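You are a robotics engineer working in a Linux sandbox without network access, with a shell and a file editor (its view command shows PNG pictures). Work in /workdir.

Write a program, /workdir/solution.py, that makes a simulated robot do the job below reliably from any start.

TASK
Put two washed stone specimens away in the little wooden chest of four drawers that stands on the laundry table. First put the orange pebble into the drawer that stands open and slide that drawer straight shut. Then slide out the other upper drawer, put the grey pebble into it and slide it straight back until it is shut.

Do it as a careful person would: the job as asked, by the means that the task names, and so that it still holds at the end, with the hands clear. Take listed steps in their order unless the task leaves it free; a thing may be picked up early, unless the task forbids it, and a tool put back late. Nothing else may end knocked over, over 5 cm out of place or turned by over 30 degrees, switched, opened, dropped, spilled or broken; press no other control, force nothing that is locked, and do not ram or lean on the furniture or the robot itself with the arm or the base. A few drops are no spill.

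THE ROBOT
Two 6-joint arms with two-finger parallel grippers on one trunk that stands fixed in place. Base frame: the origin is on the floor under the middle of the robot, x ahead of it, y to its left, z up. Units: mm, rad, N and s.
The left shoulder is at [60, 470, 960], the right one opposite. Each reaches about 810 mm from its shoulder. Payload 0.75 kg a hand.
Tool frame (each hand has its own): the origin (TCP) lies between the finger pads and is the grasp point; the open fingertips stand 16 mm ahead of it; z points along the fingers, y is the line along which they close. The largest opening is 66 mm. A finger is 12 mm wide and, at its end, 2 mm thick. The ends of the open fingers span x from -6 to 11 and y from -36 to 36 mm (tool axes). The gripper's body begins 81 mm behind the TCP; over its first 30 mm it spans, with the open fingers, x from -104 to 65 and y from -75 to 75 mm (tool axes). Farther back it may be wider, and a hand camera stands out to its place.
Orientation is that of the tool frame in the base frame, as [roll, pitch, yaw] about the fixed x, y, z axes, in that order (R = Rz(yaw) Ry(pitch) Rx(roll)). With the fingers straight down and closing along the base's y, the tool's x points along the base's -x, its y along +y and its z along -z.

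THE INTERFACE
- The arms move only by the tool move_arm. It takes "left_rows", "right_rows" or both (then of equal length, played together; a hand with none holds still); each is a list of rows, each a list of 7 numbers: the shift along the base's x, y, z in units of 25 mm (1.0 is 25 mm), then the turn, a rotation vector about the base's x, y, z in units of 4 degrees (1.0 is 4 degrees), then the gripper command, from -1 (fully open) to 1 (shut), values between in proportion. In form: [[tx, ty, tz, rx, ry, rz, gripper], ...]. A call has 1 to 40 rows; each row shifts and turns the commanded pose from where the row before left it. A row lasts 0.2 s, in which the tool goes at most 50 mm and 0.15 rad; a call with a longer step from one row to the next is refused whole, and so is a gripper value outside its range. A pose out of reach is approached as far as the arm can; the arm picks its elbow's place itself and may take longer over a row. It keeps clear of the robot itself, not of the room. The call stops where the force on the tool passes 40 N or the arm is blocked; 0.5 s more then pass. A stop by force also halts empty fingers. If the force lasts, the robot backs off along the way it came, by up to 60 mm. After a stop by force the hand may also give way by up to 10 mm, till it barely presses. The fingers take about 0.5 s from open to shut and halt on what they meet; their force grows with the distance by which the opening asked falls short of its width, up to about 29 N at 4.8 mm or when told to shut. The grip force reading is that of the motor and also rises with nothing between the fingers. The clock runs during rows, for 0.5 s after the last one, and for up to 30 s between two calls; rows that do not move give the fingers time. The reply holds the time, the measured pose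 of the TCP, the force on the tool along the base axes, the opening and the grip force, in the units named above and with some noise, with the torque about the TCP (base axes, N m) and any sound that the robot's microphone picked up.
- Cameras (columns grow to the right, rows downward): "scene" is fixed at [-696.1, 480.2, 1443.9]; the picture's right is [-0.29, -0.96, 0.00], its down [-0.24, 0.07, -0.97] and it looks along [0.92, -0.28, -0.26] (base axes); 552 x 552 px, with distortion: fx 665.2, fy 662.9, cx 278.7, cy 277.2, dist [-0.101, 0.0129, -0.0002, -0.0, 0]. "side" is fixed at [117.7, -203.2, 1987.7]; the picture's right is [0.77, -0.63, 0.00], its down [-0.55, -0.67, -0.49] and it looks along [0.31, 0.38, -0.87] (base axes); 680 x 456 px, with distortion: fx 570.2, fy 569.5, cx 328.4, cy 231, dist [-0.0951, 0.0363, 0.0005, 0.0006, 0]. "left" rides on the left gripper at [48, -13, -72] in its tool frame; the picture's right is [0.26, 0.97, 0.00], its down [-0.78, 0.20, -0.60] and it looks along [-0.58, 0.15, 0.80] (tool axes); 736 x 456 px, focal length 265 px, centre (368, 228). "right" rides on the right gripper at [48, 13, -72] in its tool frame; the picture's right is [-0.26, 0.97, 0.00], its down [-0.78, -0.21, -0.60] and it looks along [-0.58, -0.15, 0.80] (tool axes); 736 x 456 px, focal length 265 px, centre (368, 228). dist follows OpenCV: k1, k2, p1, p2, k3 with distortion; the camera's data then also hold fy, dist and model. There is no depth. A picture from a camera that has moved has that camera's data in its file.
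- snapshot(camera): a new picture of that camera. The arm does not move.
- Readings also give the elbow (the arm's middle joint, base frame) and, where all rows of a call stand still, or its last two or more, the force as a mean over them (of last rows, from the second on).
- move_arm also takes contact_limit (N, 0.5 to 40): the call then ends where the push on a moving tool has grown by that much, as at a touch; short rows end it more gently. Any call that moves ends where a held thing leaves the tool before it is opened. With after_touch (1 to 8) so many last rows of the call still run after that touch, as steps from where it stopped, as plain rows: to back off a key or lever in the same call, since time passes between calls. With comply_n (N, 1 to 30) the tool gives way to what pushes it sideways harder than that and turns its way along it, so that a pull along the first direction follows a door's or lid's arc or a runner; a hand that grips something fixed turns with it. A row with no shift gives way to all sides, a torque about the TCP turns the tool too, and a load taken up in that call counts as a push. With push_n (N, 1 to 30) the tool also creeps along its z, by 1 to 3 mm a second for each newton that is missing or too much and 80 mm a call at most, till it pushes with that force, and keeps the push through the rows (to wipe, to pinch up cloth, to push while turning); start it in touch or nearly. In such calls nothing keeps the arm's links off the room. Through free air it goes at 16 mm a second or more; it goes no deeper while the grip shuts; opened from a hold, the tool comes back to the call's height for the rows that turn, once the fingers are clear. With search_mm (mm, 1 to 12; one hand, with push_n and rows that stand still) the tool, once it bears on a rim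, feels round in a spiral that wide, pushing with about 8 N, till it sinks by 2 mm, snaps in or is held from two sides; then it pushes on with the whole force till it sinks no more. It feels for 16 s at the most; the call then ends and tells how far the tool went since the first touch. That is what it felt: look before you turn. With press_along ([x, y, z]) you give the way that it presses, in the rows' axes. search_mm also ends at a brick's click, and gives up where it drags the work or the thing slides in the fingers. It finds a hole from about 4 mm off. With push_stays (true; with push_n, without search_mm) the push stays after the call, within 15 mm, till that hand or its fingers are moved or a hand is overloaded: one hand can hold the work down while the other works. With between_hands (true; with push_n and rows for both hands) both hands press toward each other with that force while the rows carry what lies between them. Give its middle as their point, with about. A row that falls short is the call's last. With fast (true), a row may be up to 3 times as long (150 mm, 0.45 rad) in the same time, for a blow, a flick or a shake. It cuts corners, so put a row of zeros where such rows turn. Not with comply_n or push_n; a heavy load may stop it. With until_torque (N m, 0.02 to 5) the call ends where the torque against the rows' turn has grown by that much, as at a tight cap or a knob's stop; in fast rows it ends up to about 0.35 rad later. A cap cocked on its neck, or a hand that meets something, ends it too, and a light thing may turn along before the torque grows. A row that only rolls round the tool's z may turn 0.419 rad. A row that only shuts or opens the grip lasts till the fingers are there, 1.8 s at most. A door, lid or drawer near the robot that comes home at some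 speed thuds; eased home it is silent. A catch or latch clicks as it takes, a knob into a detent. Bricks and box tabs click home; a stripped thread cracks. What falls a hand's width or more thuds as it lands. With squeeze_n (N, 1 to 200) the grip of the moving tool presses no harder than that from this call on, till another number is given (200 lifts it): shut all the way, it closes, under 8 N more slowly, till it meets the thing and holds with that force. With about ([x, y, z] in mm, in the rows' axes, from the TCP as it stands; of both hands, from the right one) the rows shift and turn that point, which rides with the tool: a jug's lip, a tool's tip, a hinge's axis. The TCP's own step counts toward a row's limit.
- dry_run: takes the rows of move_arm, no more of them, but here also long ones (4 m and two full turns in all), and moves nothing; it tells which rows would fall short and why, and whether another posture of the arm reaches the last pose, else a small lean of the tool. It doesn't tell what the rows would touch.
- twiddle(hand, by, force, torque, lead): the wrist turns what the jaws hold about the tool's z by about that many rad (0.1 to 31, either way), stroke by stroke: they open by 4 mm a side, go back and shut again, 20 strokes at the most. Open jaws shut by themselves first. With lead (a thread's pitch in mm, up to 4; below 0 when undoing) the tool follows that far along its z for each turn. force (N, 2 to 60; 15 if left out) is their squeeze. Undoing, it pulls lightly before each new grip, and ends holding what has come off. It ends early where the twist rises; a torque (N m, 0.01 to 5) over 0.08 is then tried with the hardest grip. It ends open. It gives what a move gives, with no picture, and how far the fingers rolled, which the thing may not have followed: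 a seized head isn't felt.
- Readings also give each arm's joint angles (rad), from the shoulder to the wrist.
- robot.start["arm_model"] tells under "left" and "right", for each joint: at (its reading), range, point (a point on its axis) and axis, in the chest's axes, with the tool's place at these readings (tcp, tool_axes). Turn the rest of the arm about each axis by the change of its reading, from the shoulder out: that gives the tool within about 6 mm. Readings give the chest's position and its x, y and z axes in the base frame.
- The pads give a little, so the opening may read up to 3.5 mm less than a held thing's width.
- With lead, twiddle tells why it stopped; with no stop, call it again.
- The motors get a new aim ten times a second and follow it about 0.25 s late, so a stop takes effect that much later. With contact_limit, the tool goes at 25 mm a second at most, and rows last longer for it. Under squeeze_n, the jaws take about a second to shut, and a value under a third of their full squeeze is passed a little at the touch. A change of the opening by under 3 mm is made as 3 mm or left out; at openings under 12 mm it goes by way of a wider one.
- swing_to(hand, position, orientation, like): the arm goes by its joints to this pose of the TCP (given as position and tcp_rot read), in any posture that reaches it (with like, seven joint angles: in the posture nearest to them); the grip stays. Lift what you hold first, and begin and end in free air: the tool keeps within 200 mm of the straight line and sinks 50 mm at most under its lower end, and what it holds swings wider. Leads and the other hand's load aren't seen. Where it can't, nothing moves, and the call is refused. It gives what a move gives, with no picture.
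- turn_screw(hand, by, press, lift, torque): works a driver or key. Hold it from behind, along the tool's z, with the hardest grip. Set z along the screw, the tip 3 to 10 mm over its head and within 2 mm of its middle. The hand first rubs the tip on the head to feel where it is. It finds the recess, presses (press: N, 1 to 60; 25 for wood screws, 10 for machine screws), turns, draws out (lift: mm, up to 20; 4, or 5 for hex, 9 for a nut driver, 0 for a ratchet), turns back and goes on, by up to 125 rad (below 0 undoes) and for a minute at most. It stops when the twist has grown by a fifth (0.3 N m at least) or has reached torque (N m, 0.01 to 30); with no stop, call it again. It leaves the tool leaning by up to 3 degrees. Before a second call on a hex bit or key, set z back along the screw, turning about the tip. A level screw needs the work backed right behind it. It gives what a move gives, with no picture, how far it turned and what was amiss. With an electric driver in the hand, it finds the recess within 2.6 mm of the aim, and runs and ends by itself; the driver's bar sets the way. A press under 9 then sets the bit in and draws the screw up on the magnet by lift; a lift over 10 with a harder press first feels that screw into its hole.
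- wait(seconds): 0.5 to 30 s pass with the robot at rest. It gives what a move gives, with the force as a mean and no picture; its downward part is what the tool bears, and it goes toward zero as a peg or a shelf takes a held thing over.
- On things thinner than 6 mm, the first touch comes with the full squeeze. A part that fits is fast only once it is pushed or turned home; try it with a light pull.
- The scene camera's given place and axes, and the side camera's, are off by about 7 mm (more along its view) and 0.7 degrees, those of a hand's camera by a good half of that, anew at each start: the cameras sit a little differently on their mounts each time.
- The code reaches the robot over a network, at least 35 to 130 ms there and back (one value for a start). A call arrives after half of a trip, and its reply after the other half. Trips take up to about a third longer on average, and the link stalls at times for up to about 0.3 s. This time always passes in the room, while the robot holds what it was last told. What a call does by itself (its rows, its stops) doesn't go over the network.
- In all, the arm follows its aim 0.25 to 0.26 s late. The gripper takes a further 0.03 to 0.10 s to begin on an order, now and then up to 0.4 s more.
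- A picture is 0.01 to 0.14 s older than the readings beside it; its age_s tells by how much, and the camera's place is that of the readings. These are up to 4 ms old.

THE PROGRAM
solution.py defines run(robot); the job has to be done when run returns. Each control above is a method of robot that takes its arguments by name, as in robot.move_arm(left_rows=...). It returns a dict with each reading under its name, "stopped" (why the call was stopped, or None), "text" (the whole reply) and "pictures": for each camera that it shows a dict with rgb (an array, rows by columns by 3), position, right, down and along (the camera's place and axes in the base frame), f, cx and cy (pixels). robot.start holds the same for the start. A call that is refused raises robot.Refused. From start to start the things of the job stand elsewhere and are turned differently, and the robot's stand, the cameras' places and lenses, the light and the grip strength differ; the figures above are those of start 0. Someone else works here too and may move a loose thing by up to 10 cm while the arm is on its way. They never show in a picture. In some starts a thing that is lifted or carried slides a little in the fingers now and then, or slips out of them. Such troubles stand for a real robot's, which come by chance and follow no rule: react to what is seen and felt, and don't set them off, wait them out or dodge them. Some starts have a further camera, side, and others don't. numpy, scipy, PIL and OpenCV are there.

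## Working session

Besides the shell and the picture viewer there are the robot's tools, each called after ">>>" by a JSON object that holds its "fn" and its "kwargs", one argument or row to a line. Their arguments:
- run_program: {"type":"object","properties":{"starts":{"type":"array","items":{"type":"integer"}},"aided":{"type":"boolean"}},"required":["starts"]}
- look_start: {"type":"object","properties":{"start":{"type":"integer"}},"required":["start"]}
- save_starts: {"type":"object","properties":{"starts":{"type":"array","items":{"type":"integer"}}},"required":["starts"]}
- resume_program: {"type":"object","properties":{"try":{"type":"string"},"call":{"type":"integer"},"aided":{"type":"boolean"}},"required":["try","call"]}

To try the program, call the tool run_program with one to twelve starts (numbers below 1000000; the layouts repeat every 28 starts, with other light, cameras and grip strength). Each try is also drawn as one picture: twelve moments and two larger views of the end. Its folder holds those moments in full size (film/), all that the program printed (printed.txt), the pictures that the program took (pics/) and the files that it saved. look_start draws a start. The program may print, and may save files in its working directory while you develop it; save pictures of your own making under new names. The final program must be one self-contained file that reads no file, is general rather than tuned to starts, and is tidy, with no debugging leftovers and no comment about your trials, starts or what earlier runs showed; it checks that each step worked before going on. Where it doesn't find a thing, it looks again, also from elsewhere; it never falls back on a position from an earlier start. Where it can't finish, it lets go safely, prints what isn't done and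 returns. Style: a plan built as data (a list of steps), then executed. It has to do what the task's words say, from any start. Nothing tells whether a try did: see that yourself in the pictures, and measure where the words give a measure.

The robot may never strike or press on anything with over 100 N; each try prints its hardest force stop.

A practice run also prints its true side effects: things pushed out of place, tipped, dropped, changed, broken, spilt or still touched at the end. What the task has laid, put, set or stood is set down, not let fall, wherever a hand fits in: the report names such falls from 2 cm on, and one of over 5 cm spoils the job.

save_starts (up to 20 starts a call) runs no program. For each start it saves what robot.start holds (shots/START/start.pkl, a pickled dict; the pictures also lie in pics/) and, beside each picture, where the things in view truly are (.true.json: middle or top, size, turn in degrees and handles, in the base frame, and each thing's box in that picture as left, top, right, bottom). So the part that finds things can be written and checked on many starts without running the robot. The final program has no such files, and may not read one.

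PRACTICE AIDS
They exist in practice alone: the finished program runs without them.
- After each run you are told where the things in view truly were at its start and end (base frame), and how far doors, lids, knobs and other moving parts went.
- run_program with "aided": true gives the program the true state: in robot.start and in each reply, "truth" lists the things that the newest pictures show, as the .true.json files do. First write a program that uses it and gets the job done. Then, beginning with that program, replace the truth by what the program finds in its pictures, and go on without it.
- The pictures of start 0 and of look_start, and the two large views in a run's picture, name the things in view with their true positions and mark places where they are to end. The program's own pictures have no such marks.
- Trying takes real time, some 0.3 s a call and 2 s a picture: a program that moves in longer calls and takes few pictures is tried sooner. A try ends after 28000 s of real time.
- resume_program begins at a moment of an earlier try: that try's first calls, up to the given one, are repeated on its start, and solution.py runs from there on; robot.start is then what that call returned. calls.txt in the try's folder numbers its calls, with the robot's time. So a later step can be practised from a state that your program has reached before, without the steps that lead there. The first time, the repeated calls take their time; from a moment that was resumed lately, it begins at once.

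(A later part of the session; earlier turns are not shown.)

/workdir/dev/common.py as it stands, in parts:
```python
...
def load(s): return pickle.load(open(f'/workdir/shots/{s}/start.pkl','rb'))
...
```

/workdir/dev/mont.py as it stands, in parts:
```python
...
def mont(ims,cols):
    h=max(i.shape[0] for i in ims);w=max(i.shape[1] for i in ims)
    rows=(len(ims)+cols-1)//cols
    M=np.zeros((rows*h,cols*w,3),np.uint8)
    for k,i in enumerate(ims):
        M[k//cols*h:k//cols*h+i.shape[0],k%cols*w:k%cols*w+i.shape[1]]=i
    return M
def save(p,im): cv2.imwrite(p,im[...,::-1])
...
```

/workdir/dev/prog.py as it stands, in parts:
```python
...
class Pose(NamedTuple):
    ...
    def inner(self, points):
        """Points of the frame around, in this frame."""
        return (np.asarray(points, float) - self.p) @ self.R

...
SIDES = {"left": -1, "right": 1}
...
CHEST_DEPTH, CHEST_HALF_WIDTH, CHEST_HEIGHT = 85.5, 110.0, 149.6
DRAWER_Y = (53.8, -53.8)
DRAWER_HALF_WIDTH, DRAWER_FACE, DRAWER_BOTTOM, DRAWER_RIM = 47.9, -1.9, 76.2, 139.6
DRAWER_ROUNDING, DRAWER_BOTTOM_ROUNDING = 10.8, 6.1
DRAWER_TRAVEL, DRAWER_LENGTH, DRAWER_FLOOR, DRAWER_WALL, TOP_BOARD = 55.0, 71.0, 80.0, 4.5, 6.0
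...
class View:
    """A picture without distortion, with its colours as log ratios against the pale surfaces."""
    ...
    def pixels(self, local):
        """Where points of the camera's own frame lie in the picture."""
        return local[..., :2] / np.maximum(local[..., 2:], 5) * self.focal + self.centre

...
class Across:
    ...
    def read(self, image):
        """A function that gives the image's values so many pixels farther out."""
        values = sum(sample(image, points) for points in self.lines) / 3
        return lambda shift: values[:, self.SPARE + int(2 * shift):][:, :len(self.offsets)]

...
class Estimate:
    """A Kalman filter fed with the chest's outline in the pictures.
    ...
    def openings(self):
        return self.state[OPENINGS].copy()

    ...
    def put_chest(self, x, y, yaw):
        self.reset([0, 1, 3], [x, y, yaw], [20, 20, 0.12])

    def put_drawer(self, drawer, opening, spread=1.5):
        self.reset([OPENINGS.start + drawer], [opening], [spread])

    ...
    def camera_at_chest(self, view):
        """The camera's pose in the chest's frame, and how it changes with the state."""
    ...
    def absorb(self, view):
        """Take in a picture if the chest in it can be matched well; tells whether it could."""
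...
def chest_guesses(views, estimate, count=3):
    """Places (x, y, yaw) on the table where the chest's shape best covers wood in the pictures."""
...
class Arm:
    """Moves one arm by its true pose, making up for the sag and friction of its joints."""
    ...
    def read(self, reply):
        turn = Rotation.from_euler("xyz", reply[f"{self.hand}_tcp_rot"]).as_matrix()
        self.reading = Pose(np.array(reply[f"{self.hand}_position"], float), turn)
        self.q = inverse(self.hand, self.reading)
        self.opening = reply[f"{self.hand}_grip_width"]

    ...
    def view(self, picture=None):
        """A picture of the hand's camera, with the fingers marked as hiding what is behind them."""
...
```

```bash
cd /workdir && cat src/30* src/40*
```

```text
# ------------------------------------------------------------------------------------ pictures


def ramp(values, low, high):
    return np.clip((values - low) / (high - low), 0, 1).astype(np.float32)


def sample(image, pixels):
    pixels = np.asarray(pixels, np.float32)
    return cv2.remap(image, pixels[..., 0], pixels[..., 1], cv2.INTER_LINEAR,
                     borderMode=cv2.BORDER_REPLICATE)


def fill_hull(image, pixels, value=1):
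    cv2.fillConvexPoly(image, cv2.convexHull(np.clip(pixels, -9000, 9000).astype(np.int32)), value)


class View:
    """A picture without distortion, with its colours as log ratios against the pale surfaces."""

    def __init__(self, picture):
        rgb = picture["rgb"]
        self.focal = np.array([picture["f"], picture.get("fy", picture["f"])])
        self.centre = np.array([picture["cx"], picture["cy"]]) - 0.5
        if "dist" in picture:
            matrix = np.r_[np.c_[np.diag(self.focal), self.centre], [UP]]
            rgb = cv2.undistort(rgb, matrix, np.array(picture["dist"], float))
        axes = np.c_[picture["right"], picture["down"], picture["along"]]
        self.camera = Pose(np.array(picture["position"], float), Rotation.from_matrix(axes).as_matrix())
        self.size = np.array(rgb.shape[1::-1])
        self.clear = np.ones(rgb.shape[:2], np.float32)
        self.hand = self.q = None

        red, self.green, self.blue = cv2.split(cv2.GaussianBlur(rgb.astype(np.float32), (0, 0), 0.7))
        r, g, b = np.log(red + 4), np.log(self.green + 4), np.log(self.blue + 4)
        light = (r + g + b) / 3
        pale = (light >= np.percentile(light, 65)) & (np.abs(r - b) <= max(0.5, np.percentile(np.abs(r - b), 20)))
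        if not pale.any():
            pale = light >= np.median(light)
        self.redness, self.yellowness, self.light = (
            value - np.median(value[pale]) for value in (r - g, g - b, light))
        self.wood = (ramp(self.yellowness, 0.2, 0.4) * ramp(self.redness, -0.02, 0.06)
                     * ramp(self.light, -2.6, -2.3))

    def pixels(self, local):
        """Where points of the camera's own frame lie in the picture."""
        return local[..., :2] / np.maximum(local[..., 2:], 5) * self.focal + self.centre

    def rays(self, pixels):
        """Directions through pixels, in the camera's own frame."""
        flat = (np.asarray(pixels, float) - self.centre) / self.focal
        return np.concatenate([flat, np.ones_like(flat[..., :1])], axis=-1)

    def shows(self, local, margin=4):
        """Whether points of the camera's own frame are in the picture and not hidden by the hand."""
        pixels = self.pixels(local)
        within = (local[..., 2] > 10) & ((pixels > margin) & (pixels < self.size - margin)).all(-1)
        column, row = np.moveaxis(np.where(within[..., None], pixels, 0).round().astype(int), -1, 0)
        return within & (self.clear[row, column] > 0.5)

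    def hide(self, local, grow=4):
        """Mark the part of the picture that a convex body of the camera's own frame covers."""
        cover = np.zeros(self.clear.shape, np.uint8)
        fill_hull(cover, self.pixels(local))
        self.clear[cv2.dilate(cover, np.ones((2 * grow + 1, 2 * grow + 1), np.uint8)) > 0] = 0


class Across:
    """Samples of a picture on short lines across an expected edge, half a pixel apart."""

    SPARE = 8

    def __init__(self, pixels, normals, reach):
        steps = np.arange(-2 * reach - self.SPARE, 2 * reach + self.SPARE + 1) / 2
        self.offsets, self.reach = steps[self.SPARE:-self.SPARE], reach
        lines = pixels[:, None] + normals[:, None] * steps[:, None]
        along = 1.2 * np.c_[-normals[:, 1], normals[:, 0]][:, None]
        self.lines = (lines - along, lines, lines + along)

    def read(self, image):
        """A function that gives the image's values so many pixels farther out."""
        values = sum(sample(image, points) for points in self.lines) / 3
        return lambda shift: values[:, self.SPARE + int(2 * shift):][:, :len(self.offsets)]

    def best(self, score, slope):
        """For each line, the offset of the steepest slope near the best score, and that score."""
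        rows = np.arange(len(score))
        peak = (score * (1 - 0.4 * np.abs(self.offsets) / self.reach)).argmax(1)
        near = np.clip(peak[:, None] + np.arange(-3, 4), 0, len(self.offsets) - 1)
        weight = slope[rows[:, None], near]
        weight = np.maximum(weight - 0.6 * weight.max(1, keepdims=True), 0) + 1e-9
        return (self.offsets[near] * weight).sum(1) / weight.sum(1), score[rows, peak]


def rim(view, local, spacing):
    """Points along the outline of a convex body of the camera's frame.

    Gives the points, their outward normals in the picture, and the outline's corners there.
    """
    pixels = view.pixels(local)
    order = cv2.convexHull(pixels.astype(np.float32), returnPoints=False)[:, 0]
    sides = np.roll(pixels[order], -1, 0) - pixels[order]
    lengths = np.linalg.norm(sides, axis=1) + 1e-9
    ends = np.r_[0, np.cumsum(lengths)]
    places = np.arange(0.5, ends[-1], max(spacing, ends[-1] / 400))
    side = np.searchsorted(ends, places) - 1
    part = ((places - ends[side]) / lengths[side])[:, None]
    first, second = local[order[side]], local[np.roll(order, -1)[side]]
    near, far = np.maximum(first[:, 2:], 5) * part, np.maximum(second[:, 2:], 5) * (1 - part)
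    normals = np.c_[sides[side, 1], -sides[side, 0]] / lengths[side, None]
    return first + (second - first) * near / (near + far), normals, pixels[order]


def covered(outline, pixels, margin=0):
    sides = np.roll(outline, -1, 0) - outline
    normals = np.c_[sides[:, 1], -sides[:, 0]] / (np.linalg.norm(sides, axis=1)[:, None] + 1e-9)
    return (pixels @ normals.T - (outline * normals).sum(1) < margin).all(1)


def edge_errors(view, camera, points, normals, found):
    """How far found edges lie outside the points' pictures, and how the camera's pose moves those."""
    local = camera.inner(points)
    slopes = normals * view.focal
    slopes = np.c_[slopes, -(slopes * local[:, :2]).sum(1) / local[:, 2]] / local[:, 2:] @ camera.R.T
    return found - (view.pixels(local) * normals).sum(1), np.c_[-slopes, np.cross(slopes, points - camera.p)]


def edge_weights(errors, reach):
    return 1 / (1 + (errors / max(0.7, reach / 5)) ** 2) ** 2 / max(1.5, reach / 2) ** 2


def fit_mount(view, opening, nominal):
    """The hand camera's pose on the tool, from the outline of the dark fingers in its picture."""
    mount, stiffness = nominal, 1 / np.array([3, 3, 3, 0.005, 0.005, 0.005]) ** 2
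    for reach in (30, 20, 12, 8, 5, 3, 3):
        local, normals = (np.concatenate(both) for both in zip(
            *(rim(view, mount.inner(finger_wedge(side, opening, 41)), 6)[:2] for side in (1, -1))))
        keep = view.shows(local) & (mount.outer(local)[:, 2] > FINGERTIP - 40)
        points, normals, pixels = mount.outer(local[keep]), normals[keep], view.pixels(local[keep])
        across = Across(pixels, normals, reach)
        green = across.read(view.green)
        slope = green(1) - green(-1)
        offset, score = across.best(slope / (green(-3) + 15), slope)
        for _ in range(3):
            errors, jacobian = edge_errors(view, mount, points, normals, (pixels * normals).sum(1) + offset)
            weighted = jacobian.T * (score > 0.5) * edge_weights(errors, reach) * 2
            mount = mount.nudged(np.linalg.solve(weighted @ jacobian + np.diag(stiffness),
                                                 weighted @ errors - stiffness * nominal.change_to(mount)))
    return mount, np.mean((score > 0.5) & (np.abs(errors) < 1))


class Edges(NamedTuple):
    """The chest's outline as a camera should see it, and where the picture has an edge near it."""
    points: np.ndarray
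    normals: np.ndarray
    drawer: np.ndarray
    offset: np.ndarray
    found: np.ndarray
    sure: np.ndarray


def chest_edges(view, camera, openings, reach):
    """Seek the outline of the wood, and of the knobs if reach is short; camera is in the chest's frame."""
    parts = chest_parts(openings)
    rims = [rim(view, camera.inner(part.points), 2.5 if part.is_knob else 5) for part in parts]
    pieces = []
    for part, (local, normals, own) in zip(parts, rims):
        pixels, keep = view.pixels(local), view.shows(local)
        on_wood = np.zeros(len(local), bool)
        for other, (_, _, outline) in zip(parts, rims):
            if outline is own or (part.is_knob and other.is_knob):
                continue
            if not part.is_knob:
                keep &= ~covered(outline, pixels, 2)
                continue
            on_wood |= covered(outline, pixels)
            if other.drawer not in (-1, part.drawer):
                keep &= ~covered(outline, pixels, 3)
        if reach > 8 or camera.p[0] > part.points[:, 0].max() - 5:
            keep &= ~on_wood
        pieces.append((local[keep], normals[keep], on_wood[keep], np.full(keep.sum(), part.drawer)))
    local, normals, on_wood, drawer = (np.concatenate(column) for column in zip(*pieces))
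    if len(local) < 10:
        return None
    pixels = view.pixels(local)
    across = Across(pixels, normals, reach)
    wood, blue, red, yellow, clear = (across.read(image) for image in (
        view.wood, view.blue, view.redness, view.yellowness, view.clear))
    warmer = np.maximum(yellow(-3.5) + red(-3.5), yellow(-2) + red(-2)) - yellow(2.5) - red(2.5)
    brown = np.maximum(np.maximum(wood(-3.5), wood(-2)) * (1 - wood(2.5)),
                       ramp(warmer, 0.2, 0.4) * (1 - ramp(yellow(2.5), 0.3, 0.5)))
    border = (blue(1) - blue(-1)) / (blue(3) + 20) * brown
    knob = 2.5 * (red(-1) - red(1)) * (red(-2.5) - red(2.5) > 0.05) * wood(2.5)
    offset, score = across.best(np.where(on_wood[:, None], knob, border) * (clear(0) > 0.9),
                                np.where(on_wood[:, None], red(-1) - red(1), blue(1) - blue(-1)))
    return Edges(camera.outer(local), normals, drawer, offset, (pixels * normals).sum(1) + offset, score > 0.13)


def turn_onto_wood(view, camera, openings, reach):
    """The small turn of the camera that best lays the chest's shape on the wood in the picture."""
    coarse = 4
    width, height = view.size // coarse
    shape = np.zeros((height, width), np.float32)
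    for part in chest_parts(openings):
        if not part.is_knob:
            fill_hull(shape, view.pixels(camera.inner(part.points)) / coarse)
    if shape.sum() < 5:
        return np.zeros(3)
    margin = int(reach * view.focal[0] / coarse) + 1
    wood = cv2.resize((view.wood - 0.45) * view.clear, (width, height), interpolation=cv2.INTER_AREA)
    match = cv2.matchTemplate(np.pad(wood, margin), 2 * shape - cv2.dilate(shape, np.ones((9, 9), np.uint8)),
                              cv2.TM_CCORR)
    shift = (np.array(cv2.minMaxLoc(match)[3]) - margin) * coarse
    middle = np.argwhere(shape > 0).mean(0)[::-1] * coarse
    return camera.R @ np.cross(unit(view.rays(middle + shift)), unit(view.rays(middle)))


# -------------------------------------------------------- where the chest and the hands truly are

CHEST, OPENINGS, WOBBLE = slice(0, 4), slice(4, 6), slice(24, 30)
ARM_ERRORS = {"left": slice(6, 15), "right": slice(15, 24)}
ARM_SPREAD = np.r_[np.radians([1.5, 0.8, 0.8, 3.5, 1.5, 2.5]), 4, 4, 4]


class Estimate:
    """A Kalman filter fed with the chest's outline in the pictures.

    Its state is the chest's place and yaw, how far each upper drawer is open, each arm's joint
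    offsets and base shift, and the error of the one picture at hand.
    """

    def __init__(self):
        self.state = np.zeros(30)
        self.state[2] = TABLE_HEIGHT
        self.covariance = np.diag(np.r_[1, 1, 4, 0.01, 0.1, 0.1, ARM_SPREAD, ARM_SPREAD, np.ones(6)] ** 2)
        self.mounts = {}

    @property
    def chest(self):
        return Pose(self.state[:3].copy(), rotation(UP * self.state[3]))

    @property
    def table(self):
        return self.state[2]

    @property
    def openings(self):
        return self.state[OPENINGS].copy()

    def copy(self):
        twin = Estimate()
        twin.take(self)
        return twin

    def take(self, other):
        self.state, self.covariance, self.mounts = other.state.copy(), other.covariance.copy(), other.mounts

    def reset(self, indices, values, spreads):
        self.state[indices] = values
        self.covariance[indices, :] = self.covariance[:, indices] = 0
        self.covariance[indices, indices] = np.square(spreads)

    def put_chest(self, x, y, yaw):
        self.reset([0, 1, 3], [x, y, yaw], [20, 20, 0.12])

    def put_drawer(self, drawer, opening, spread=1.5):
        self.reset([OPENINGS.start + drawer], [opening], [spread])

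    def loosen_chest(self, spread):
        self.covariance[[0, 1, 3], [0, 1, 3]] += np.array([spread, spread, spread / 150]) ** 2

    def tool(self, hand, q):
        """The true pose of a tool when its joints read q."""
        errors = self.state[ARM_ERRORS[hand]]
        return forward(hand, q + errors[:6])[0].shifted(errors[6:])

    def joints(self, hand, tool):
        """What the joints read when the tool truly has this pose."""
        errors = self.state[ARM_ERRORS[hand]]
        return inverse(hand, tool.shifted(-errors[6:])) - errors[:6]

    def camera(self, view):
        return self.tool(view.hand, view.q) @ self.mounts[view.hand] if view.hand else view.camera

    def camera_at_chest(self, view):
        """The camera's pose in the chest's frame, and how it changes with the state."""
        chest, camera, slopes = self.chest, self.camera(view), np.zeros((6, len(self.state)))
        if view.hand:
            block = ARM_ERRORS[view.hand]
            errors = self.state[block]
            _, axes, points = forward(view.hand, view.q + errors[:6])
            slopes[:, block] = np.c_[np.c_[np.cross(axes, camera.p - errors[6:] - points), axes].T, np.eye(6, 3)]
        slopes[:, CHEST] = -np.c_[np.eye(6, 3), np.r_[np.cross(UP, camera.p - chest.p), UP]]
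        slopes[:, WOBBLE] = np.eye(6)
        return chest.inverse() @ camera.nudged(self.state[WOBBLE]), np.kron(np.eye(2), chest.R.T) @ slopes

    def absorb(self, view):
        """Take in a picture if the chest in it can be matched well; tells whether it could."""
        trials = [self.copy(), self.copy()]
        counts = [trial.fit(view, search) for trial, search in zip(trials, (False, True))]
        best = int(np.argmax([agree - differ for agree, differ in counts]))
        agree, differ = counts[best]
        if agree < 60 or agree < 1.5 * differ:
            return False
        self.take(trials[best])
        return True

    def fit(self, view, search):
        """Update by a picture; gives how many outline points then agree with it, and how many do not."""
        wobble = (0.7, 0.003) if view.hand else (8, 0.012)
        self.reset(np.r_[WOBBLE], 0, np.repeat(wobble, 3))
        self.loosen_chest(0.5)
        before, stiffness = self.state.copy(), np.linalg.inv(self.covariance)
        if search:
            camera, slopes = self.camera_at_chest(view)
            spread = np.diag(slopes @ self.covariance @ slopes.T)
            doubt = np.sqrt(spread[:3].max() / (camera.p @ camera.p) + spread[3:].max())
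            turn = turn_onto_wood(view, camera, self.openings, min(0.04 + 4 * doubt, 0.45))
            self.state[WOBBLE.start + 3:] = self.chest.R @ turn
        for reach in (24, 24, 16, 10, 6, 4, 3, 3)[0 if search else 2:]:
            openings = self.openings
            edges = chest_edges(view, self.camera_at_chest(view)[0], openings, reach)
            if edges is None:
                return 0, 0
            slides = edges.drawer[:, None] == [0, 1]
            for _ in range(3):
                camera, slopes = self.camera_at_chest(view)
                points = edges.points - np.outer(slides @ (self.openings - openings), X_AXIS)
                errors, by_camera = edge_errors(view, camera, points, edges.normals, edges.found)
                jacobian = by_camera @ slopes
                jacobian[:, OPENINGS] = by_camera[:, :1] * slides
                weighted = jacobian.T * edges.sure * edge_weights(errors, reach)
                information = weighted @ jacobian + stiffness
                self.state += np.linalg.solve(information, weighted @ errors - stiffness @ (self.state - before))
        self.covariance = np.linalg.inv(information)
        agree = int((edges.sure & (np.abs(errors) < 1.5)).sum())
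        return agree, len(errors) - agree
```

```bash
cd /workdir && cat src/50* src/60* src/70*
```

```text
# ------------------------------------------------------------------------------- finding the things

WORK_LOW, WORK_HIGH = np.array([150.0, -550.0]), np.array([800.0, 620.0])


def chest_guesses(views, estimate, count=3):
    """Places (x, y, yaw) on the table where the chest's shape best covers wood in the pictures."""
    places = corners(*(np.arange(low, high, 14) for low, high in zip(WORK_LOW + [150, 0], WORK_HIGH)),
                     [estimate.table])
    box = chest_parts((0, 0))[0].points
    filling = corners((10, 75), np.linspace(-100, 100, 6), np.linspace(12, 138, 4))
    yaws = (0.0, -0.35, 0.35)
    scores = np.zeros((len(yaws), len(places)))
    for view, (index, yaw) in product(views, enumerate(yaws)):
        camera, turn, wood = estimate.camera(view), rotation(UP * yaw), view.wood * view.clear
        local = camera.inner(places[:, None] + filling @ turn.T)
        outline = view.pixels(camera.inner(places[:, None] + box @ turn.T))
        low, high = outline.min(1), outline.max(1)
        area = 0.8 * (high - low).prod(1) + 1
        shared = area * (sample(wood, view.pixels(local)) * view.shows(local)).mean(1)
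        (left, top), (right, bottom) = (np.clip(edge, 0, view.size).astype(int).T
                                        for edge in (low - (high - low) / 5, high + (high - low) / 5))
        sums = cv2.integral(wood)
        around = sums[bottom, right] - sums[top, right] - sums[bottom, left] + sums[top, left]
        scores[index] += (0.5 if view.hand else 1) * shared / (area + np.maximum(around - shared, 0))
    guesses = []
    while len(guesses) < count and scores.max() > 0.15:
        index, best = np.unravel_index(scores.argmax(), scores.shape)
        guesses.append((*places[best, :2], yaws[index]))
        scores[:, np.linalg.norm(places - places[best], axis=1) < 120] = 0
    return guesses


def orange_tint(view):
    hue = 1 - ramp(view.yellowness - view.redness, 0.15, 0.3)
    return ((view.redness + view.yellowness) / 0.6 * hue * ramp(view.yellowness, 0, 0.1)
            * ramp(view.light, -2.2, -1.8))


def grey_tint(view):
    blueness = -view.redness - view.yellowness - 0.06 * view.light
    usable = (view.light > -1.6) & (np.abs(blueness) < 0.3) & (view.clear > 0)
    small = np.where(usable, 128 + 400 * blueness, 128).astype(np.uint8)[::4, ::4]
    ground = cv2.resize(cv2.medianBlur(small, 41).astype(np.float32), tuple(view.size))
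    return cv2.GaussianBlur(np.clip(blueness - (ground - 128) / 400, -0.05, 1), (0, 0), 1.0) / 0.12 * (view.light > -1.8)


@dataclass(frozen=True)
class Pebble:
    name: str
    tint: object
    width: float
    height: float


ORANGE = Pebble("orange pebble", orange_tint, 34.5, 20.0)
GREY = Pebble("grey pebble", grey_tint, 35.5, 29.0)


class Sighting(NamedTuple):
    centre: np.ndarray
    shape: np.ndarray
    score: float
    whole: bool


def patches(mask, least=20):
    """Convex outlines of the patches of a mask."""
    mask = cv2.morphologyEx(mask.astype(np.uint8), cv2.MORPH_OPEN, np.ones((3, 3), np.uint8))
    outlines = cv2.findContours(mask, cv2.RETR_LIST, cv2.CHAIN_APPROX_SIMPLE)[0]
    return [cv2.convexHull(outline)[:, 0] for outline in outlines
            if -cv2.contourArea(outline, oriented=True) >= least]


def ellipsoid(view, camera, outline, level, height):
    """Centre and squared half axes (a matrix) of a lying, rounded thing with its middle at a level."""
    rays = view.rays(outline) @ camera.R.T
    ray = unit(rays.mean(0))
    if ray[2] > -0.15:
        return None
    across = unit(np.cross(UP, ray) + 1e-9 * X_AXIS)
    basis = np.array([across, np.cross(ray, across)])
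    distance = (level - camera.p[2]) / ray[2]
    moments = cv2.moments((rays @ basis.T / (rays @ ray)[:, None] * distance).astype(np.float32))
    if distance < 30 or moments["m00"] < 1:
        return None
    ray = ray * distance + np.array([moments["m10"], moments["m01"]]) @ basis / moments["m00"]
    seen = 4 * np.array([[moments["mu20"], moments["mu11"]], [moments["mu11"], moments["mu02"]]]) / moments["m00"]
    unfold = np.linalg.inv(basis[:, :2])
    shape = np.diag([0, 0, height ** 2 / 4])
    shape[:2, :2] = unfold @ (seen - basis @ shape @ basis.T) @ unfold.T
    return camera.p + ray * (level - camera.p[2]) / ray[2], shape, seen, basis


def sightings(view, camera, pebble, floor):
    """What looks like this pebble lying on a floor at that height, the likeliest first."""
    tint, found = pebble.tint(view), []
    for outline in patches((tint > 0.45) & (view.clear > 0)):
        thing = ellipsoid(view, camera, outline, floor + pebble.height / 2, pebble.height)
        if thing is None or (thing[0][:2] < WORK_LOW).any() or (thing[0][:2] > WORK_HIGH).any():
            continue
        centre, shape, seen, basis = thing
        expected = basis @ np.diag([pebble.width, pebble.width, pebble.height]) ** 2 @ basis.T / 4
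        ratios = np.sqrt(np.abs(np.linalg.eigvals(np.linalg.solve(expected, seen))))
        if ratios.min() < 0.35 or ratios.max() > 1.5:
            continue
        body, halo, near = (np.zeros(tint.shape, np.uint8) for _ in range(3))
        for image, scale in ((body, 1), (near, 1.2), (halo, 1.7)):
            fill_hull(image, outline.mean(0) + (outline - outline.mean(0)) * scale)
        body, near, halo = body > 0, near > 0, (halo > near) & (view.clear > 0)
        if not halo.any():
            continue
        strength = np.median(tint[body])
        score = (np.exp(-2 * np.sum(np.log(ratios) ** 2) - np.log(max(strength, 0.01)) ** 2)
                 * np.mean(np.abs(tint[halo]) < 0.45) * np.mean(tint[body] > 0.45)
                 * ramp(np.percentile(view.light[halo], 75), -1.6, -1.0))
        whole = view.clear[near].min() > 0 and outline.min() > 2 and (outline < view.size - 3).all()
        found.append(Sighting(centre, shape, float(score), bool(whole)))
    return sorted(found, key=lambda sighting: -sighting.score)


# ------------------------------------------------------------------------------------ clearances


def solid_distance(*excess):
    """Signed distance to a prism, from the signed distances to its outlines at right angles."""
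    excess = np.array(np.broadcast_arrays(*excess))
    return np.sqrt((np.maximum(excess, 0) ** 2).sum(0)) + np.minimum(excess.max(0), 0)


def between(value, low, high):
    return np.maximum(low - value, value - high)


def chest_distance(points, openings, gripped=None):
    """Signed distance from points of the chest's frame to the chest, less a gripped drawer's knob."""
    x, y, z = np.moveaxis(points, -1, 0)
    body = solid_distance(between(x, 0, CHEST_DEPTH), np.abs(y) - CHEST_HALF_WIDTH, z - CHEST_HEIGHT)
    others = []
    for drawer, opening in enumerate(openings):
        aside, front = np.abs(y - DRAWER_Y[drawer]), DRAWER_FACE - opening
        plan = solid_distance(front + DRAWER_ROUNDING - x,
                              aside - DRAWER_HALF_WIDTH + DRAWER_ROUNDING) - DRAWER_ROUNDING
        hollow = np.maximum(plan + DRAWER_WALL, x - front - DRAWER_LENGTH)
        body = np.maximum(body, -np.maximum(hollow, between(z, DRAWER_FLOOR, CHEST_HEIGHT - TOP_BOARD)))
        others += [solid_distance(np.maximum(plan, -plan - DRAWER_WALL), between(z, DRAWER_BOTTOM, DRAWER_RIM), x - 10),
                   solid_distance(plan, between(z, DRAWER_BOTTOM, DRAWER_FLOOR), x - 10),
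                   solid_distance(between(x, KNOB_END, 0), np.hypot(aside, z - LOWER_KNOB_HEIGHT) - KNOB_RADIUS)]
        if drawer != gripped:
            others.append(solid_distance(between(x, KNOB_END - opening, front),
                                         np.hypot(aside, z - KNOB_HEIGHT) - KNOB_RADIUS))
    return np.min([body] + others, axis=0)


def box_skin(low, high, spacing=18):
    points = corners(*(np.linspace(a, b, int((b - a) / spacing) + 2) for a, b in zip(low, high)))
    return points[((points == low) | (points == high)).any(1)]


def finger_points(opening):
    return np.concatenate([finger_wedge(side, opening, length)[4:] for side in (1, -1) for length in range(0, 51, 3)]
                          + [finger_root(side, opening) for side in (1, -1)])


def hand_points(hand, opening):
    """Points all over a hand, in the tool's frame: fingers, rail, camera, mount and wrist."""
    lens = 13 * SIDES[hand]
    boxes = (((-30, -75, -100), (30, 75, -72)), ((30, lens - 16, -98), (65, lens + 16, -62)),
             ((-104, -38, -135), (-20, 38, -81)), ((-35, -35, -230), (35, 35, -100)))
    return np.concatenate([finger_points(opening)] + [box_skin(low, high) for low, high in boxes])


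def placed(poses, points):
    return np.array([pose.outer(points) for pose in poses])


# -------------------------------------------------------------------------------------- the arms


def friction_band(hand, q):
    """By how much a command must lead the joints to turn them down (first row) or up."""
    tool, _, points = forward(hand, q)
    lever = np.linalg.norm((tool.p - 100 * tool.R[:, 2] - points[1])[:2])
    return np.array([[-5, 5 - 0.09 * lever, -18, -3, -7, -4], [2, 1, 1, 4, 5, 4]]) / 1000


class Arm:
    """Moves one arm by its true pose, making up for the sag and friction of its joints."""

    def __init__(self, robot, hand, estimate):
        self.robot, self.hand, self.estimate = robot, hand, estimate
        self.command = None
        self.grip = -1.0
        self.rising = np.zeros(6, int)
        self.learned = np.zeros((2, 6))
        self.read(robot.start)
        self.nominal_mount = self.reading.inverse() @ View(robot.start["pictures"][hand]).camera
        self.mount_match = 0.0
        self.estimate.mounts[hand] = self.nominal_mount

    def read(self, reply):
        turn = Rotation.from_euler("xyz", reply[f"{self.hand}_tcp_rot"]).as_matrix()
        self.reading = Pose(np.array(reply[f"{self.hand}_position"], float), turn)
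        self.q = inverse(self.hand, self.reading)
        self.opening = reply[f"{self.hand}_grip_width"]

    @property
    def pose(self):
        return self.estimate.tool(self.hand, self.q)

    def joints(self, pose):
        return self.estimate.joints(self.hand, pose)

    def reaches(self, *poses, spare=0.0):
        return all((between(self.joints(pose), JOINT_LOW, JOINT_HIGH) < -spare).all() for pose in poses)

    def bearing(self, point):
        x, y, _ = point - shoulder(self.hand)
        return np.arctan2(y, x)

    def led(self, q, rising):
        return q + (friction_band(self.hand, q) + self.learned)[rising, range(6)]

    def view(self, picture=None):
        """A picture of the hand's camera, with the fingers marked as hiding what is behind them."""
        view = View(picture or self.robot.snapshot(camera=self.hand)["pictures"][self.hand])
        view.hand, view.q = self.hand, inverse(self.hand, view.camera @ self.nominal_mount.inverse())
        if self.mount_match < 0.9 and self.opening > FULL_OPENING - 1:
            mount, match = fit_mount(view, self.opening, self.nominal_mount)
            if match > max(self.mount_match, 0.6):
                self.estimate.mounts[self.hand], self.mount_match = mount, match
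        for side in (1, -1):
            for part in (finger_wedge(side, self.opening, 56), finger_root(side, self.opening)):
                view.hide(self.estimate.mounts[self.hand].inner(part))
        return view

    def align(self):
        """Give the robot an absolute aim, so that it is known what the rows add up from."""
        self.command = forward(self.hand, self.q + friction_band(self.hand, self.q).mean(0))[0]
        self.read(self.robot.swing_to(hand=self.hand, position=self.command.p.tolist(),
                                      orientation=Rotation.from_matrix(self.command.R).as_euler("xyz").tolist()))

    def send(self, poses, **options):
        """Play commanded poses as rows; gives why they were stopped, if they were."""
        rows = []
        for target in poses:
            for pose in line(self.command, target, 45, 0.14):
                change = self.command.change_to(pose)
                rows.append([*(change[:3] / 25).tolist(), *(np.degrees(change[3:]) / 4).tolist(), self.grip])
                self.command = pose
        for first in range(0, len(rows), 40):
            reply = self.robot.move_arm(**{f"{self.hand}_rows": rows[first:first + 40]}, **options)
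            self.read(reply)
            if reply["stopped"]:
                self.command = self.reading
                return reply["stopped"]
        return None

    def follow(self, path, free=True):
        """Go through these joint readings, one a row; in free air, learn how the joints trail."""
        aims, standing, turned = [], self.q, np.zeros(6)
        for q in path:
            rising = np.where(np.abs(q - standing) > 0.0015, q > standing, self.rising).astype(int)
            if not aims and (rising != self.rising).any():
                aims.append(self.led(standing, rising))
            moved = np.where((q > standing) == rising, q, standing)
            turned = np.where(rising == self.rising, turned, 0) + np.abs(moved - standing)
            standing, self.rising = moved, rising
            aims.append(self.led(q, rising))
        stopped = self.send([forward(self.hand, q)[0] for q in aims + aims[-1:]])
        if free and not stopped:
            miss = np.clip(path[-1] - self.q, -0.015, 0.015) * (turned > 0.002)
            self.learned[self.rising, range(6)] += 0.6 * miss
            self.learned[1 - self.rising, range(6)] += 0.2 * miss
        return stopped

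    def glide(self, *poses, step=8.0, free=True):
        """Go along straight lines through true poses."""
        path = [pose for start, end in zip((self.pose,) + poses, poses) for pose in line(start, end, step, step / 120)]
        return self.follow([self.joints(pose) for pose in path], free)

    def sweep(self, *stations):
        """Go by the joints through these joint readings, starting and ending gently."""
        path = []
        for start, end in zip((self.q,) + stations, stations):
            span = np.linalg.norm(forward(self.hand, end)[0].p - forward(self.hand, start)[0].p)
            count = int(max(np.abs(end - start).max() / 0.085, span / 28)) + 2
            path += [start + (end - start) * (1 - np.cos(np.pi * (i + 1) / count)) / 2 for i in range(count)]
        return self.follow(path)

    def settle(self, pose, tolerance=1.0):
        """Correct what is left of the way to a true pose; gives the distance that remains."""
        for _ in range(4):
            miss = self.pose.change_to(pose)
            if max(np.linalg.norm(miss[:3]), 80 * np.linalg.norm(miss[3:])) < tolerance or self.glide(pose):
                break
        return np.linalg.norm(pose.p - self.pose.p)

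    def open_to(self, opening, rows=3, **options):
        self.grip = float(np.clip(1 - 2 * opening / FULL_OPENING, -1, 1))
        return self.send([self.command] * rows, **options)
```

```bash
cd /workdir && cat dev/build.py dev/log.py dev/dv.py dev/common.py dev/x3.py; ls runs; ls runs/009_start3 runs/009_start3/pics
```

```text
import glob,sys
src=''.join(open(f).read() for f in sorted(glob.glob('/workdir/src/*.py'))).rstrip()+'\n'
open('/workdir/dev/prog.py','w').write(src)
if len(sys.argv)>1:
    tail=''.join('\n\n'+open(f'/workdir/dev/{n}.py').read() for n in sys.argv[1:] if n!='final')
    open('/workdir/solution.py','w').write(src+tail)
import pickle as _pk, time as _tm, traceback as _tb
class _Proxy:
    def __init__(s,r): s._r=r;s.start=r.start;s.Refused=r.Refused;s.log=[];s.last=r.start
    def __getattr__(s,n):
        def f(**k):
            try: out=getattr(s._r,n)(**k)
            except s._r.Refused as e: s.log.append((n,k,('refused',str(e))));print('REFUSED',n,e);raise
            s.log.append((n,k,dict(out)))
            if n!='snapshot': s.last=out
            if out.get('stopped'): print('  STOP call',len(s.log),out['stopped'][:150])
            return out
        return f
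_run=run
def run(robot):
    p=_Proxy(robot);t=_tm.time()
    try: _run(p)
    finally:
        _pk.dump((dict(robot.start),p.log),open('log.pkl','wb'));print('real %.0f s'%(_tm.time()-t))
import sys,pickle,time
sys.path.insert(0,'/workdir/dev')
from prog import *
import prog
from mont import mont,save
from common import load,truth
np.set_printoptions(linewidth=200,suppress=True,precision=1)
def rpose(r,h): return Pose(np.array(r[h+'_position']),Rotation.from_euler('xyz',r[h+'_tcp_rot']).as_matrix())
def rgb_of(pic):
    rgb=pic['rgb']
    if 'dist' in pic: rgb=cv2.undistort(rgb,np.array([[pic['f'],0,pic['cx']-.5],[0,pic['fy'],pic['cy']-.5],[0,0,1]]),np.array(pic['dist'],float))
    return rgb.copy()
def draw(rgb,v,E):
    im=rgb.copy();m=v.clear==0;im[m]=im[m]*.7+[0,0,50]
    cam=E.camera_at_chest(v)[0];e=chest_edges(v,cam,E.openings,3)
    if e is not None:
        for u,s,o in zip(v.pixels(cam.inner(e.points)),e.sure,e.offset): cv2.circle(im,tuple(u.round().astype(int)),1,(0,255,0) if s and abs(o)<1.5 else (255,0,0),-1)
    return im
def start_views(d,E):
    V={}
    for c,pic in d['pictures'].items():
        v=View(pic)
        if c in SIDES:
            T=rpose(d,c);w=d[c+'_grip_width'];E.mounts[c],g=fit_mount(v,w,T.inverse()@v.camera);v.hand=c;v.q=inverse(c,T);v.g=g
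            for sd in(1,-1): v.hide(E.mounts[c].inner(finger_wedge(sd,w,56)));v.hide(E.mounts[c].inner(finger_root(sd,w)))
        V[c]=v
    return V
def commands(run):
    """yield (hand, qc, q, reply, kwargs) for every motion call"""
    st,L=pickle.load(open(f'/workdir/runs/{run}/log.pkl','rb'));cmd={}
    for n,k,r in L:
        if n=='swing_to': cmd[k['hand']]=Pose(np.array(k['position']),Rotation.from_euler('xyz',k['orientation']).as_matrix())
        if n=='move_arm':
            for h in SIDES:
                if h+'_rows' in k:
                    for row in k[h+'_rows']: cmd[h]=cmd[h].nudged(np.r_[np.array(row[:3])*25,np.radians(row[3:6])*4])
                    yield h,inverse(h,cmd[h]),inverse(h,rpose(r,h)),r,k
import pickle,json,glob,numpy as np
def load(s): return pickle.load(open(f'/workdir/shots/{s}/start.pkl','rb'))
def truth(s):
    t={}
    for f in glob.glob(f'/workdir/shots/{s}/pics/*.true.json'):
        for x in json.load(open(f))['things']: t.setdefault(x['name'],x)
    return t
def run(robot):
    np.set_printoptions(suppress=True,precision=1,linewidth=200)
    E=Estimate();st=robot.start
    arms={h:Arm(robot,h,E) for h in SIDES}
    V=[arms[c].view(p) if c in SIDES else View(p) for c,p in st['pictures'].items()]
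    E.put_chest(*chest_guesses(V,E)[0]);E.put_drawer(1,55)
    A=arms['left'];B=arms['right']
    def tr():
        r=robot.snapshot(camera='side');T={x['name']:x for x in r['truth']}
        return ' '.join(f"{T[k]['now']}@{T[k]['handles'][0][0]+T[k]['now']:.0f},{T[k]['handles'][0][1]:.0f}" for k in('little chest upper left drawer','little chest upper right drawer') if k in T)+str([(T[k]['centre'][2],T[k].get('tilt')) for k in('little chest',) if k in T])
    def look(A,tag):
        ok=E.absorb(A.view())
        if not ok: print(tag,'NO LOCK')
        return ok
    def vp(A,target,tilt,head,dist,closing=None):
        for dt,dd in product(np.radians([0,5,10,15,20,25,30]),(0,50,100)):
            R=aim(tilt+dt,head,closing);P=Pose(target-R@(unit([-.2,-.05*SIDES[A.hand],1])*(dist+dd)+E.mounts[A.hand].p),R)
            if A.reaches(P): return P
    def travel(A,P): A.sweep(A.joints(P))
    def cal(A):
        T=lambda:E.chest.outer([10,0,80]);b=A.bearing(T())
        for i,(t,k,d) in enumerate(((.6,.9,320),(.85,.5,250),(.45,.7,260))):
            travel(A,vp(A,T(),t,b*k,d));look(A,f'cal{i}')
    A.align();cal(A)
    def knob(dr,o):
        for a,bb in sorted(product(np.radians([0,-15,-30,-45,-60]),np.radians([35,45])),key=lambda x:abs(x[0])):
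            z=np.array([np.cos(bb),np.sin(bb)*np.sin(a),-np.sin(bb)*np.cos(a)]);y=np.array([0,np.cos(a),np.sin(a)]);R=np.c_[np.cross(y,z),y,z]
            f=lambda o:E.chest@Pose(np.array([-10-o,DRAWER_Y[dr],KNOB_HEIGHT])-R@[3.3,0,12.6],R)
            if A.reaches(f(-3),f(85),spare=.05): return f(o)
    def force(h='left'): return np.array(robot.wait(seconds=.5)[h+'_ft_force'])
    def grab(dr):
        o=E.openings[dr];A.open_to(34,rows=1)
        travel(A,knob(dr,o+55).shifted(15*UP));look(A,'pre');A.glide(knob(dr,o+25));look(A,'pre2');o=E.openings[dr]
        A.glide(knob(dr,o),step=5);A.settle(knob(dr,o));A.open_to(0,rows=5);return o
    def stroke(dr,a,b,tag,lift=0,n=3,shift=0):
        for x in np.linspace(a,b,n+1)[1:]:
            Q=knob(dr,x).shifted(lift*UP+shift*X_AXIS);A.glide(Q,step=4,free=False);f=force();print(tag,f'{x:.0f}','lag',A.pose.change_to(Q)[:3],'F',f,tr() if not shift else '')
    def leave(dr,o):
        A.open_to(34);A.glide(A.pose.shifted(-35*X_AXIS));A.glide(A.pose.shifted([-50,15,50]),step=15)
        T={x['name']:x for x in robot.snapshot(camera='side')['truth']}
        for d,k in enumerate(('little chest upper left drawer','little chest upper right drawer')):
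            if k in T: E.put_drawer(d,T[k]['now'])
        E.loosen_chest(12);look(A,'after')
    tgt=E.chest.outer([-25,DRAWER_Y[1],120]);b=A.bearing(tgt)
    for i,(t,cl) in enumerate(((.7,0),(.7,-1.2),(.7,-2.6))):
        for dt in (0,.1,.2,.3):
            R=aim(t+dt,b,b+np.pi/2+cl);P=Pose(tgt+[-25,20,75],R)
            if A.reaches(P): travel(A,P);look(A,f'top{i}');break
    travel(A,Pose(tgt+[-70,60,100],aim(.7,b)));travel(A,knob(1,130).shifted(60*UP))
    grab(1);stroke(1,55,-4,'push18',lift=-18,n=2);stroke(1,-4,-14,'chest0',lift=0,n=1);stroke(1,-14,-24,'chest35',lift=-35,n=2);stroke(1,-24,-24,'rest',n=1);leave(1,0)
    grab(0);stroke(0,0,12,'L15',lift=-15,n=2);stroke(0,12,24,'L30',lift=-30,n=2);stroke(0,24,0,'L back',lift=-20,n=1);stroke(0,0,0,'rest',n=1);leave(0,0)
    travel(A,Pose(np.array([330,330,1150.]),aim(.5,-.3)))
    B.align();B.glide(B.pose.shifted([-60,0,70]),step=20);q=B.q.copy();q[0]=.75;B.sweep(q);cal(B)
    spot=E.chest.outer([35,-55,CHEST_HEIGHT]);b=B.bearing(spot)
    for t in np.radians(np.arange(30,80,5)):
        R=aim(t,b);P=Pose(spot-R@[11,0,16],R)
        if B.reaches(P,P.shifted(25*UP),spare=.02): break
    print('hold tilt',np.degrees(t));B.open_to(30,rows=1);travel(B,P.shifted([-20,-20,40]));B.glide(P.shifted(14*UP));B.glide(P.shifted(4*UP),step=3);print('F air',force('right'))
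    c=B.command
    for d in(10,20,30,40):
        B.send(line(B.command,c.shifted(-d*UP),4));print('press',d,P.change_to(B.pose)*[1,1,1,57,57,57],force('right'))
    o=grab(0);stroke(0,o,57,'held pull');print(P.change_to(B.pose)[:3],force('right'));leave(0,55);B.glide(P.shifted([-10,-10,30]),free=False)
003_start0
004_start0
005_start1
006_start21
006_start29
006_start8
007_start0
007_start29
007_start9
008_start0
008_start29
008_start3
009_start2
009_start29
009_start3
009_start5
runs/009_start3:
calls.txt
film
film.png
log.pkl
pics
printed.txt
solution.py

runs/009_start3/pics:
000_left.json
000_left.png
000_right.json
000_right.png
000_scene.json
000_scene.png
000_side.json
000_side.png
003_left.json
003_left.png
006_left.json
006_left.png
008_left.json
008_left.png
011_left.json
011_left.png
013_left.json
013_left.png
016_left.json
016_left.png
023_left.json
023_left.png
025_left.json
025_left.png
035_side.json
035_side.png
039_side.json
039_side.png
042_side.json
042_side.png
046_side.json
046_side.png
049_side.json
049_side.png
053_side.json
053_side.png
058_side.json
058_side.png
059_left.json
059_left.png
063_left.json
063_left.png
065_left.json
065_left.png
071_side.json
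071_side.png
075_side.json
075_side.png
078_side.json
078_side.png
082_side.json
082_side.png
086_side.json
086_side.png
089_side.json
089_side.png
094_side.json
094_side.png
095_left.json
095_left.png
103_right.json
103_right.png
105_right.json
105_right.png
107_right.json
107_right.png
126_left.json
126_left.png
128_left.json
128_left.png
137_side.json
137_side.png
140_side.json
140_side.png
144_side.json
144_side.png
149_side.json
149_side.png
150_left.json
150_left.png
```

```bash
cd /workdir && cat dev/mont.py && python3 - <<'E'
from PIL import Image
import numpy as np
ims=[np.array(Image.open(f'runs/009_start3/pics/{n}_left.png').convert('RGB')) for n in ('008','011','013','016')]
Image.fromarray(np.vstack([np.hstack(ims[:2]),np.hstack(ims[2:])])).save('dev/out.png')
E
```

```text
from common import *
import cv2,sys
def mont(ims,cols):
    h=max(i.shape[0] for i in ims);w=max(i.shape[1] for i in ims)
    rows=(len(ims)+cols-1)//cols
    M=np.zeros((rows*h,cols*w,3),np.uint8)
    for k,i in enumerate(ims):
        M[k//cols*h:k//cols*h+i.shape[0],k%cols*w:k%cols*w+i.shape[1]]=i
    return M
def save(p,im): cv2.imwrite(p,im[...,::-1])
if __name__=='__main__':
    cam=sys.argv[1];a,b=int(sys.argv[2]),int(sys.argv[3]);cols=int(sys.argv[4])
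    ims=[]
    for s in range(a,b):
        im=load(s)['pictures'][cam]['rgb'].copy()
        cv2.putText(im,str(s),(5,25),0,0.9,(255,255,0),2); ims.append(im)
    save(f'/tmp/m_{cam}_{a}.png',mont(ims,cols))
```

View /workdir/dev/out.png

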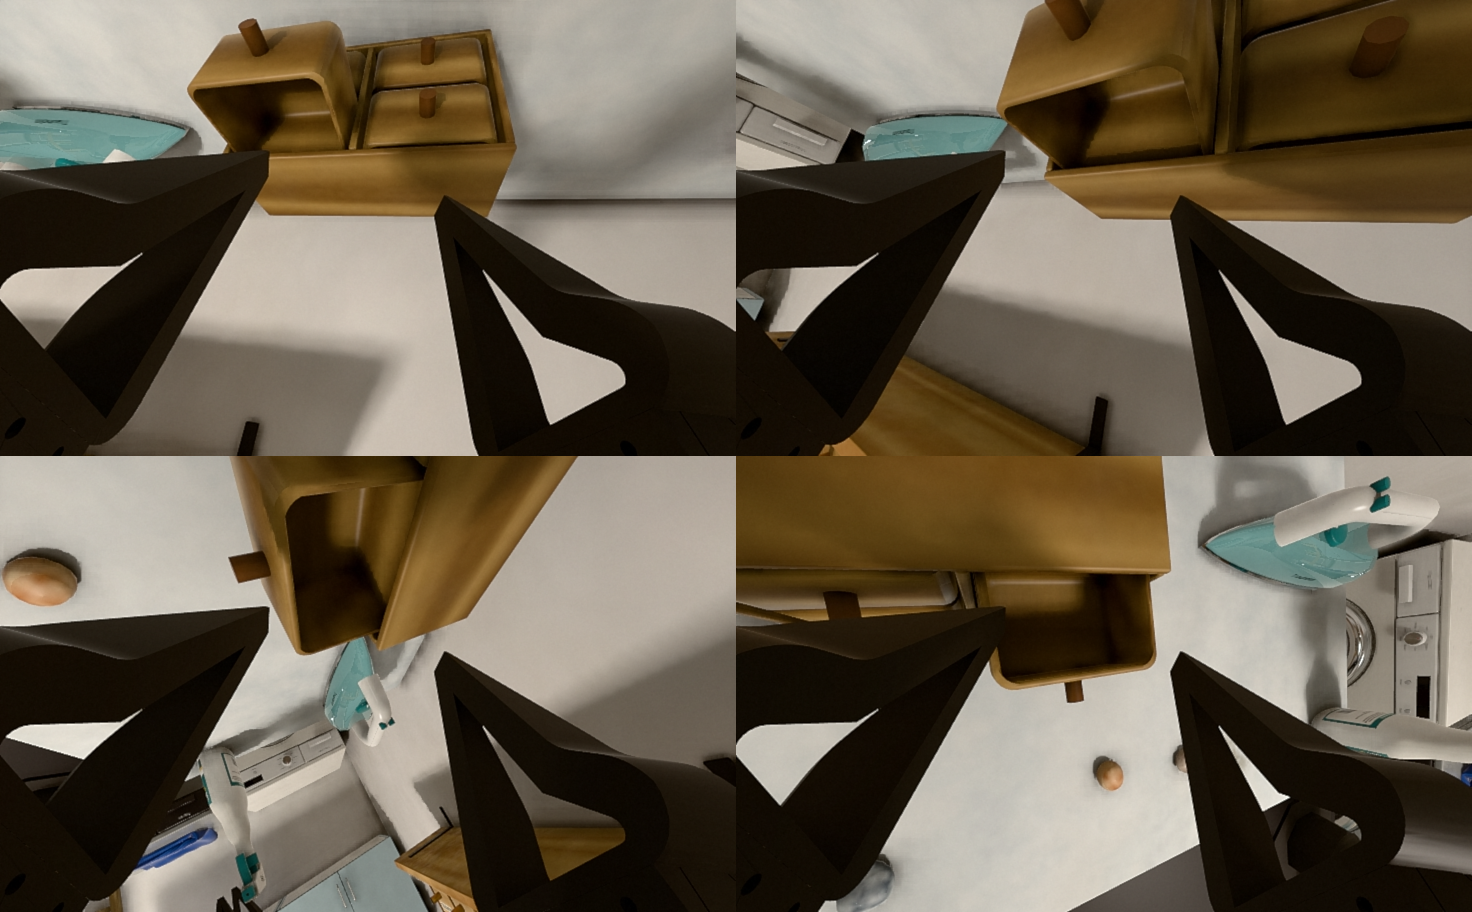

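View /workdir/start0/pics/000_side.png

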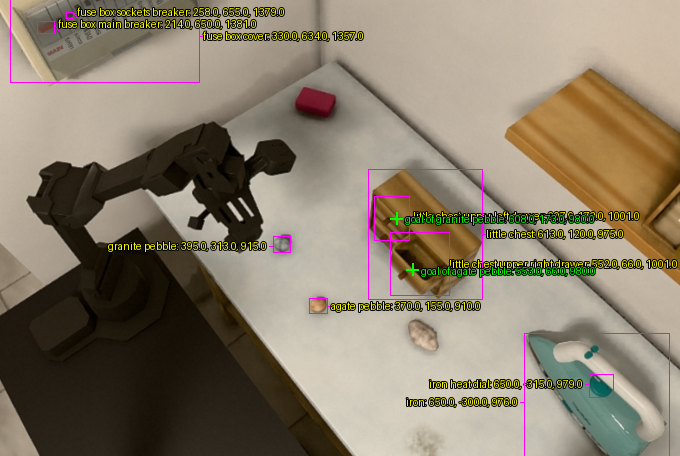

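```bash
cd /workdir && python3 dev/build.py && cat > dev/t8.py <<'E'
from dv import *
run=sys.argv[1]
st,L=pickle.load(open(f'/workdir/runs/{run}/log.pkl','rb'))
class R: start=st
E=Estimate();arms={h:Arm(R,h,E) for h in SIDES}
V=[arms[c].view(p) if c in SIDES else View(p) for c,p in st['pictures'].items()]
E.put_chest(*chest_guesses(V,E)[0]);E.put_drawer(1,55)
A=arms['left'];ims=[];n=0
for name,k,r in L:
    if name!='snapshot': A.read(r);continue
    if k['camera']!='left': continue
    pic=r['pictures']['left'];v=A.view(pic);print(E.absorb(v),E.openings,E.state[:4]);n+=1
    if n>=3:
        cam=E.camera_at_chest(v)[0];S=2
        im=cv2.resize(np.clip(255*(pic['rgb']/255.)**0.6,0,255).astype(np.uint8),None,fx=S,fy=S,interpolation=cv2.INTER_CUBIC)
        o=E.openings[1]
        def ring(inset,z,col):
            q=np.linspace(0,np.pi/2,6);r=DRAWER_ROUNDING-inset;P=[[5,-(DRAWER_HALF_WIDTH-inset),z]]
            P+=[[DRAWER_FACE+DRAWER_ROUNDING-r*np.cos(a)-o,-(DRAWER_HALF_WIDTH-DRAWER_ROUNDING+r*np.sin(a)),z] for a in q[::-1]]
            P+=[[DRAWER_FACE+DRAWER_ROUNDING-r*np.cos(a)-o,(DRAWER_HALF_WIDTH-DRAWER_ROUNDING+r*np.sin(a)),z] for a in q]
            P+=[[5,(DRAWER_HALF_WIDTH-inset),z]];P=np.array(P)+[0,DRAWER_Y[1],0]
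            P=np.concatenate([np.linspace(a,b,max(2,int(np.linalg.norm(a-b)/4))) for a,b in zip(P,P[1:])])
            for u in (v.pixels(cam.inner(P))+.5)*S: cv2.circle(im,tuple(u.astype(int)),1,col,-1)
        ring(0,DRAWER_RIM,(0,255,0));ring(DRAWER_WALL,DRAWER_RIM,(0,255,255))
        for z,c in((CHEST_HEIGHT,(255,0,255)),(CHEST_HEIGHT-TOP_BOARD,(0,0,255))):
            for u in (v.pixels(cam.inner(np.linspace([0,-110,z],[0,0,z],25)))+.5)*S: cv2.circle(im,tuple(u.astype(int)),1,c,-1)
        c=((v.pixels(cam.inner(np.array([-28,DRAWER_Y[1],135.])))+.5)*S).astype(int);x0=int(np.clip(c[0]-320,0,im.shape[1]-640));y0=int(np.clip(c[1]-240,0,im.shape[0]-480))
        ims.append(im[y0:y0+480,x0:x0+640])
    if n==6: break
save('/workdir/dev/out.png',mont(ims,2))
E
cd dev && python3 t8.py 009_start3
```

```text
True [-0.  55.2] [571.7 113.7 899.6  -0. ]
True [-0.  55.1] [569.2 114.9 900.4  -0. ]
True [-0. 55.] [569.1 115.  900.5  -0. ]
True [-0.  54.9] [569.4 114.9 900.4  -0. ]
True [-0.  54.9] [569.1 114.7 900.4  -0. ]
True [-0.  54.9] [568.6 114.9 900.5  -0. ]
```

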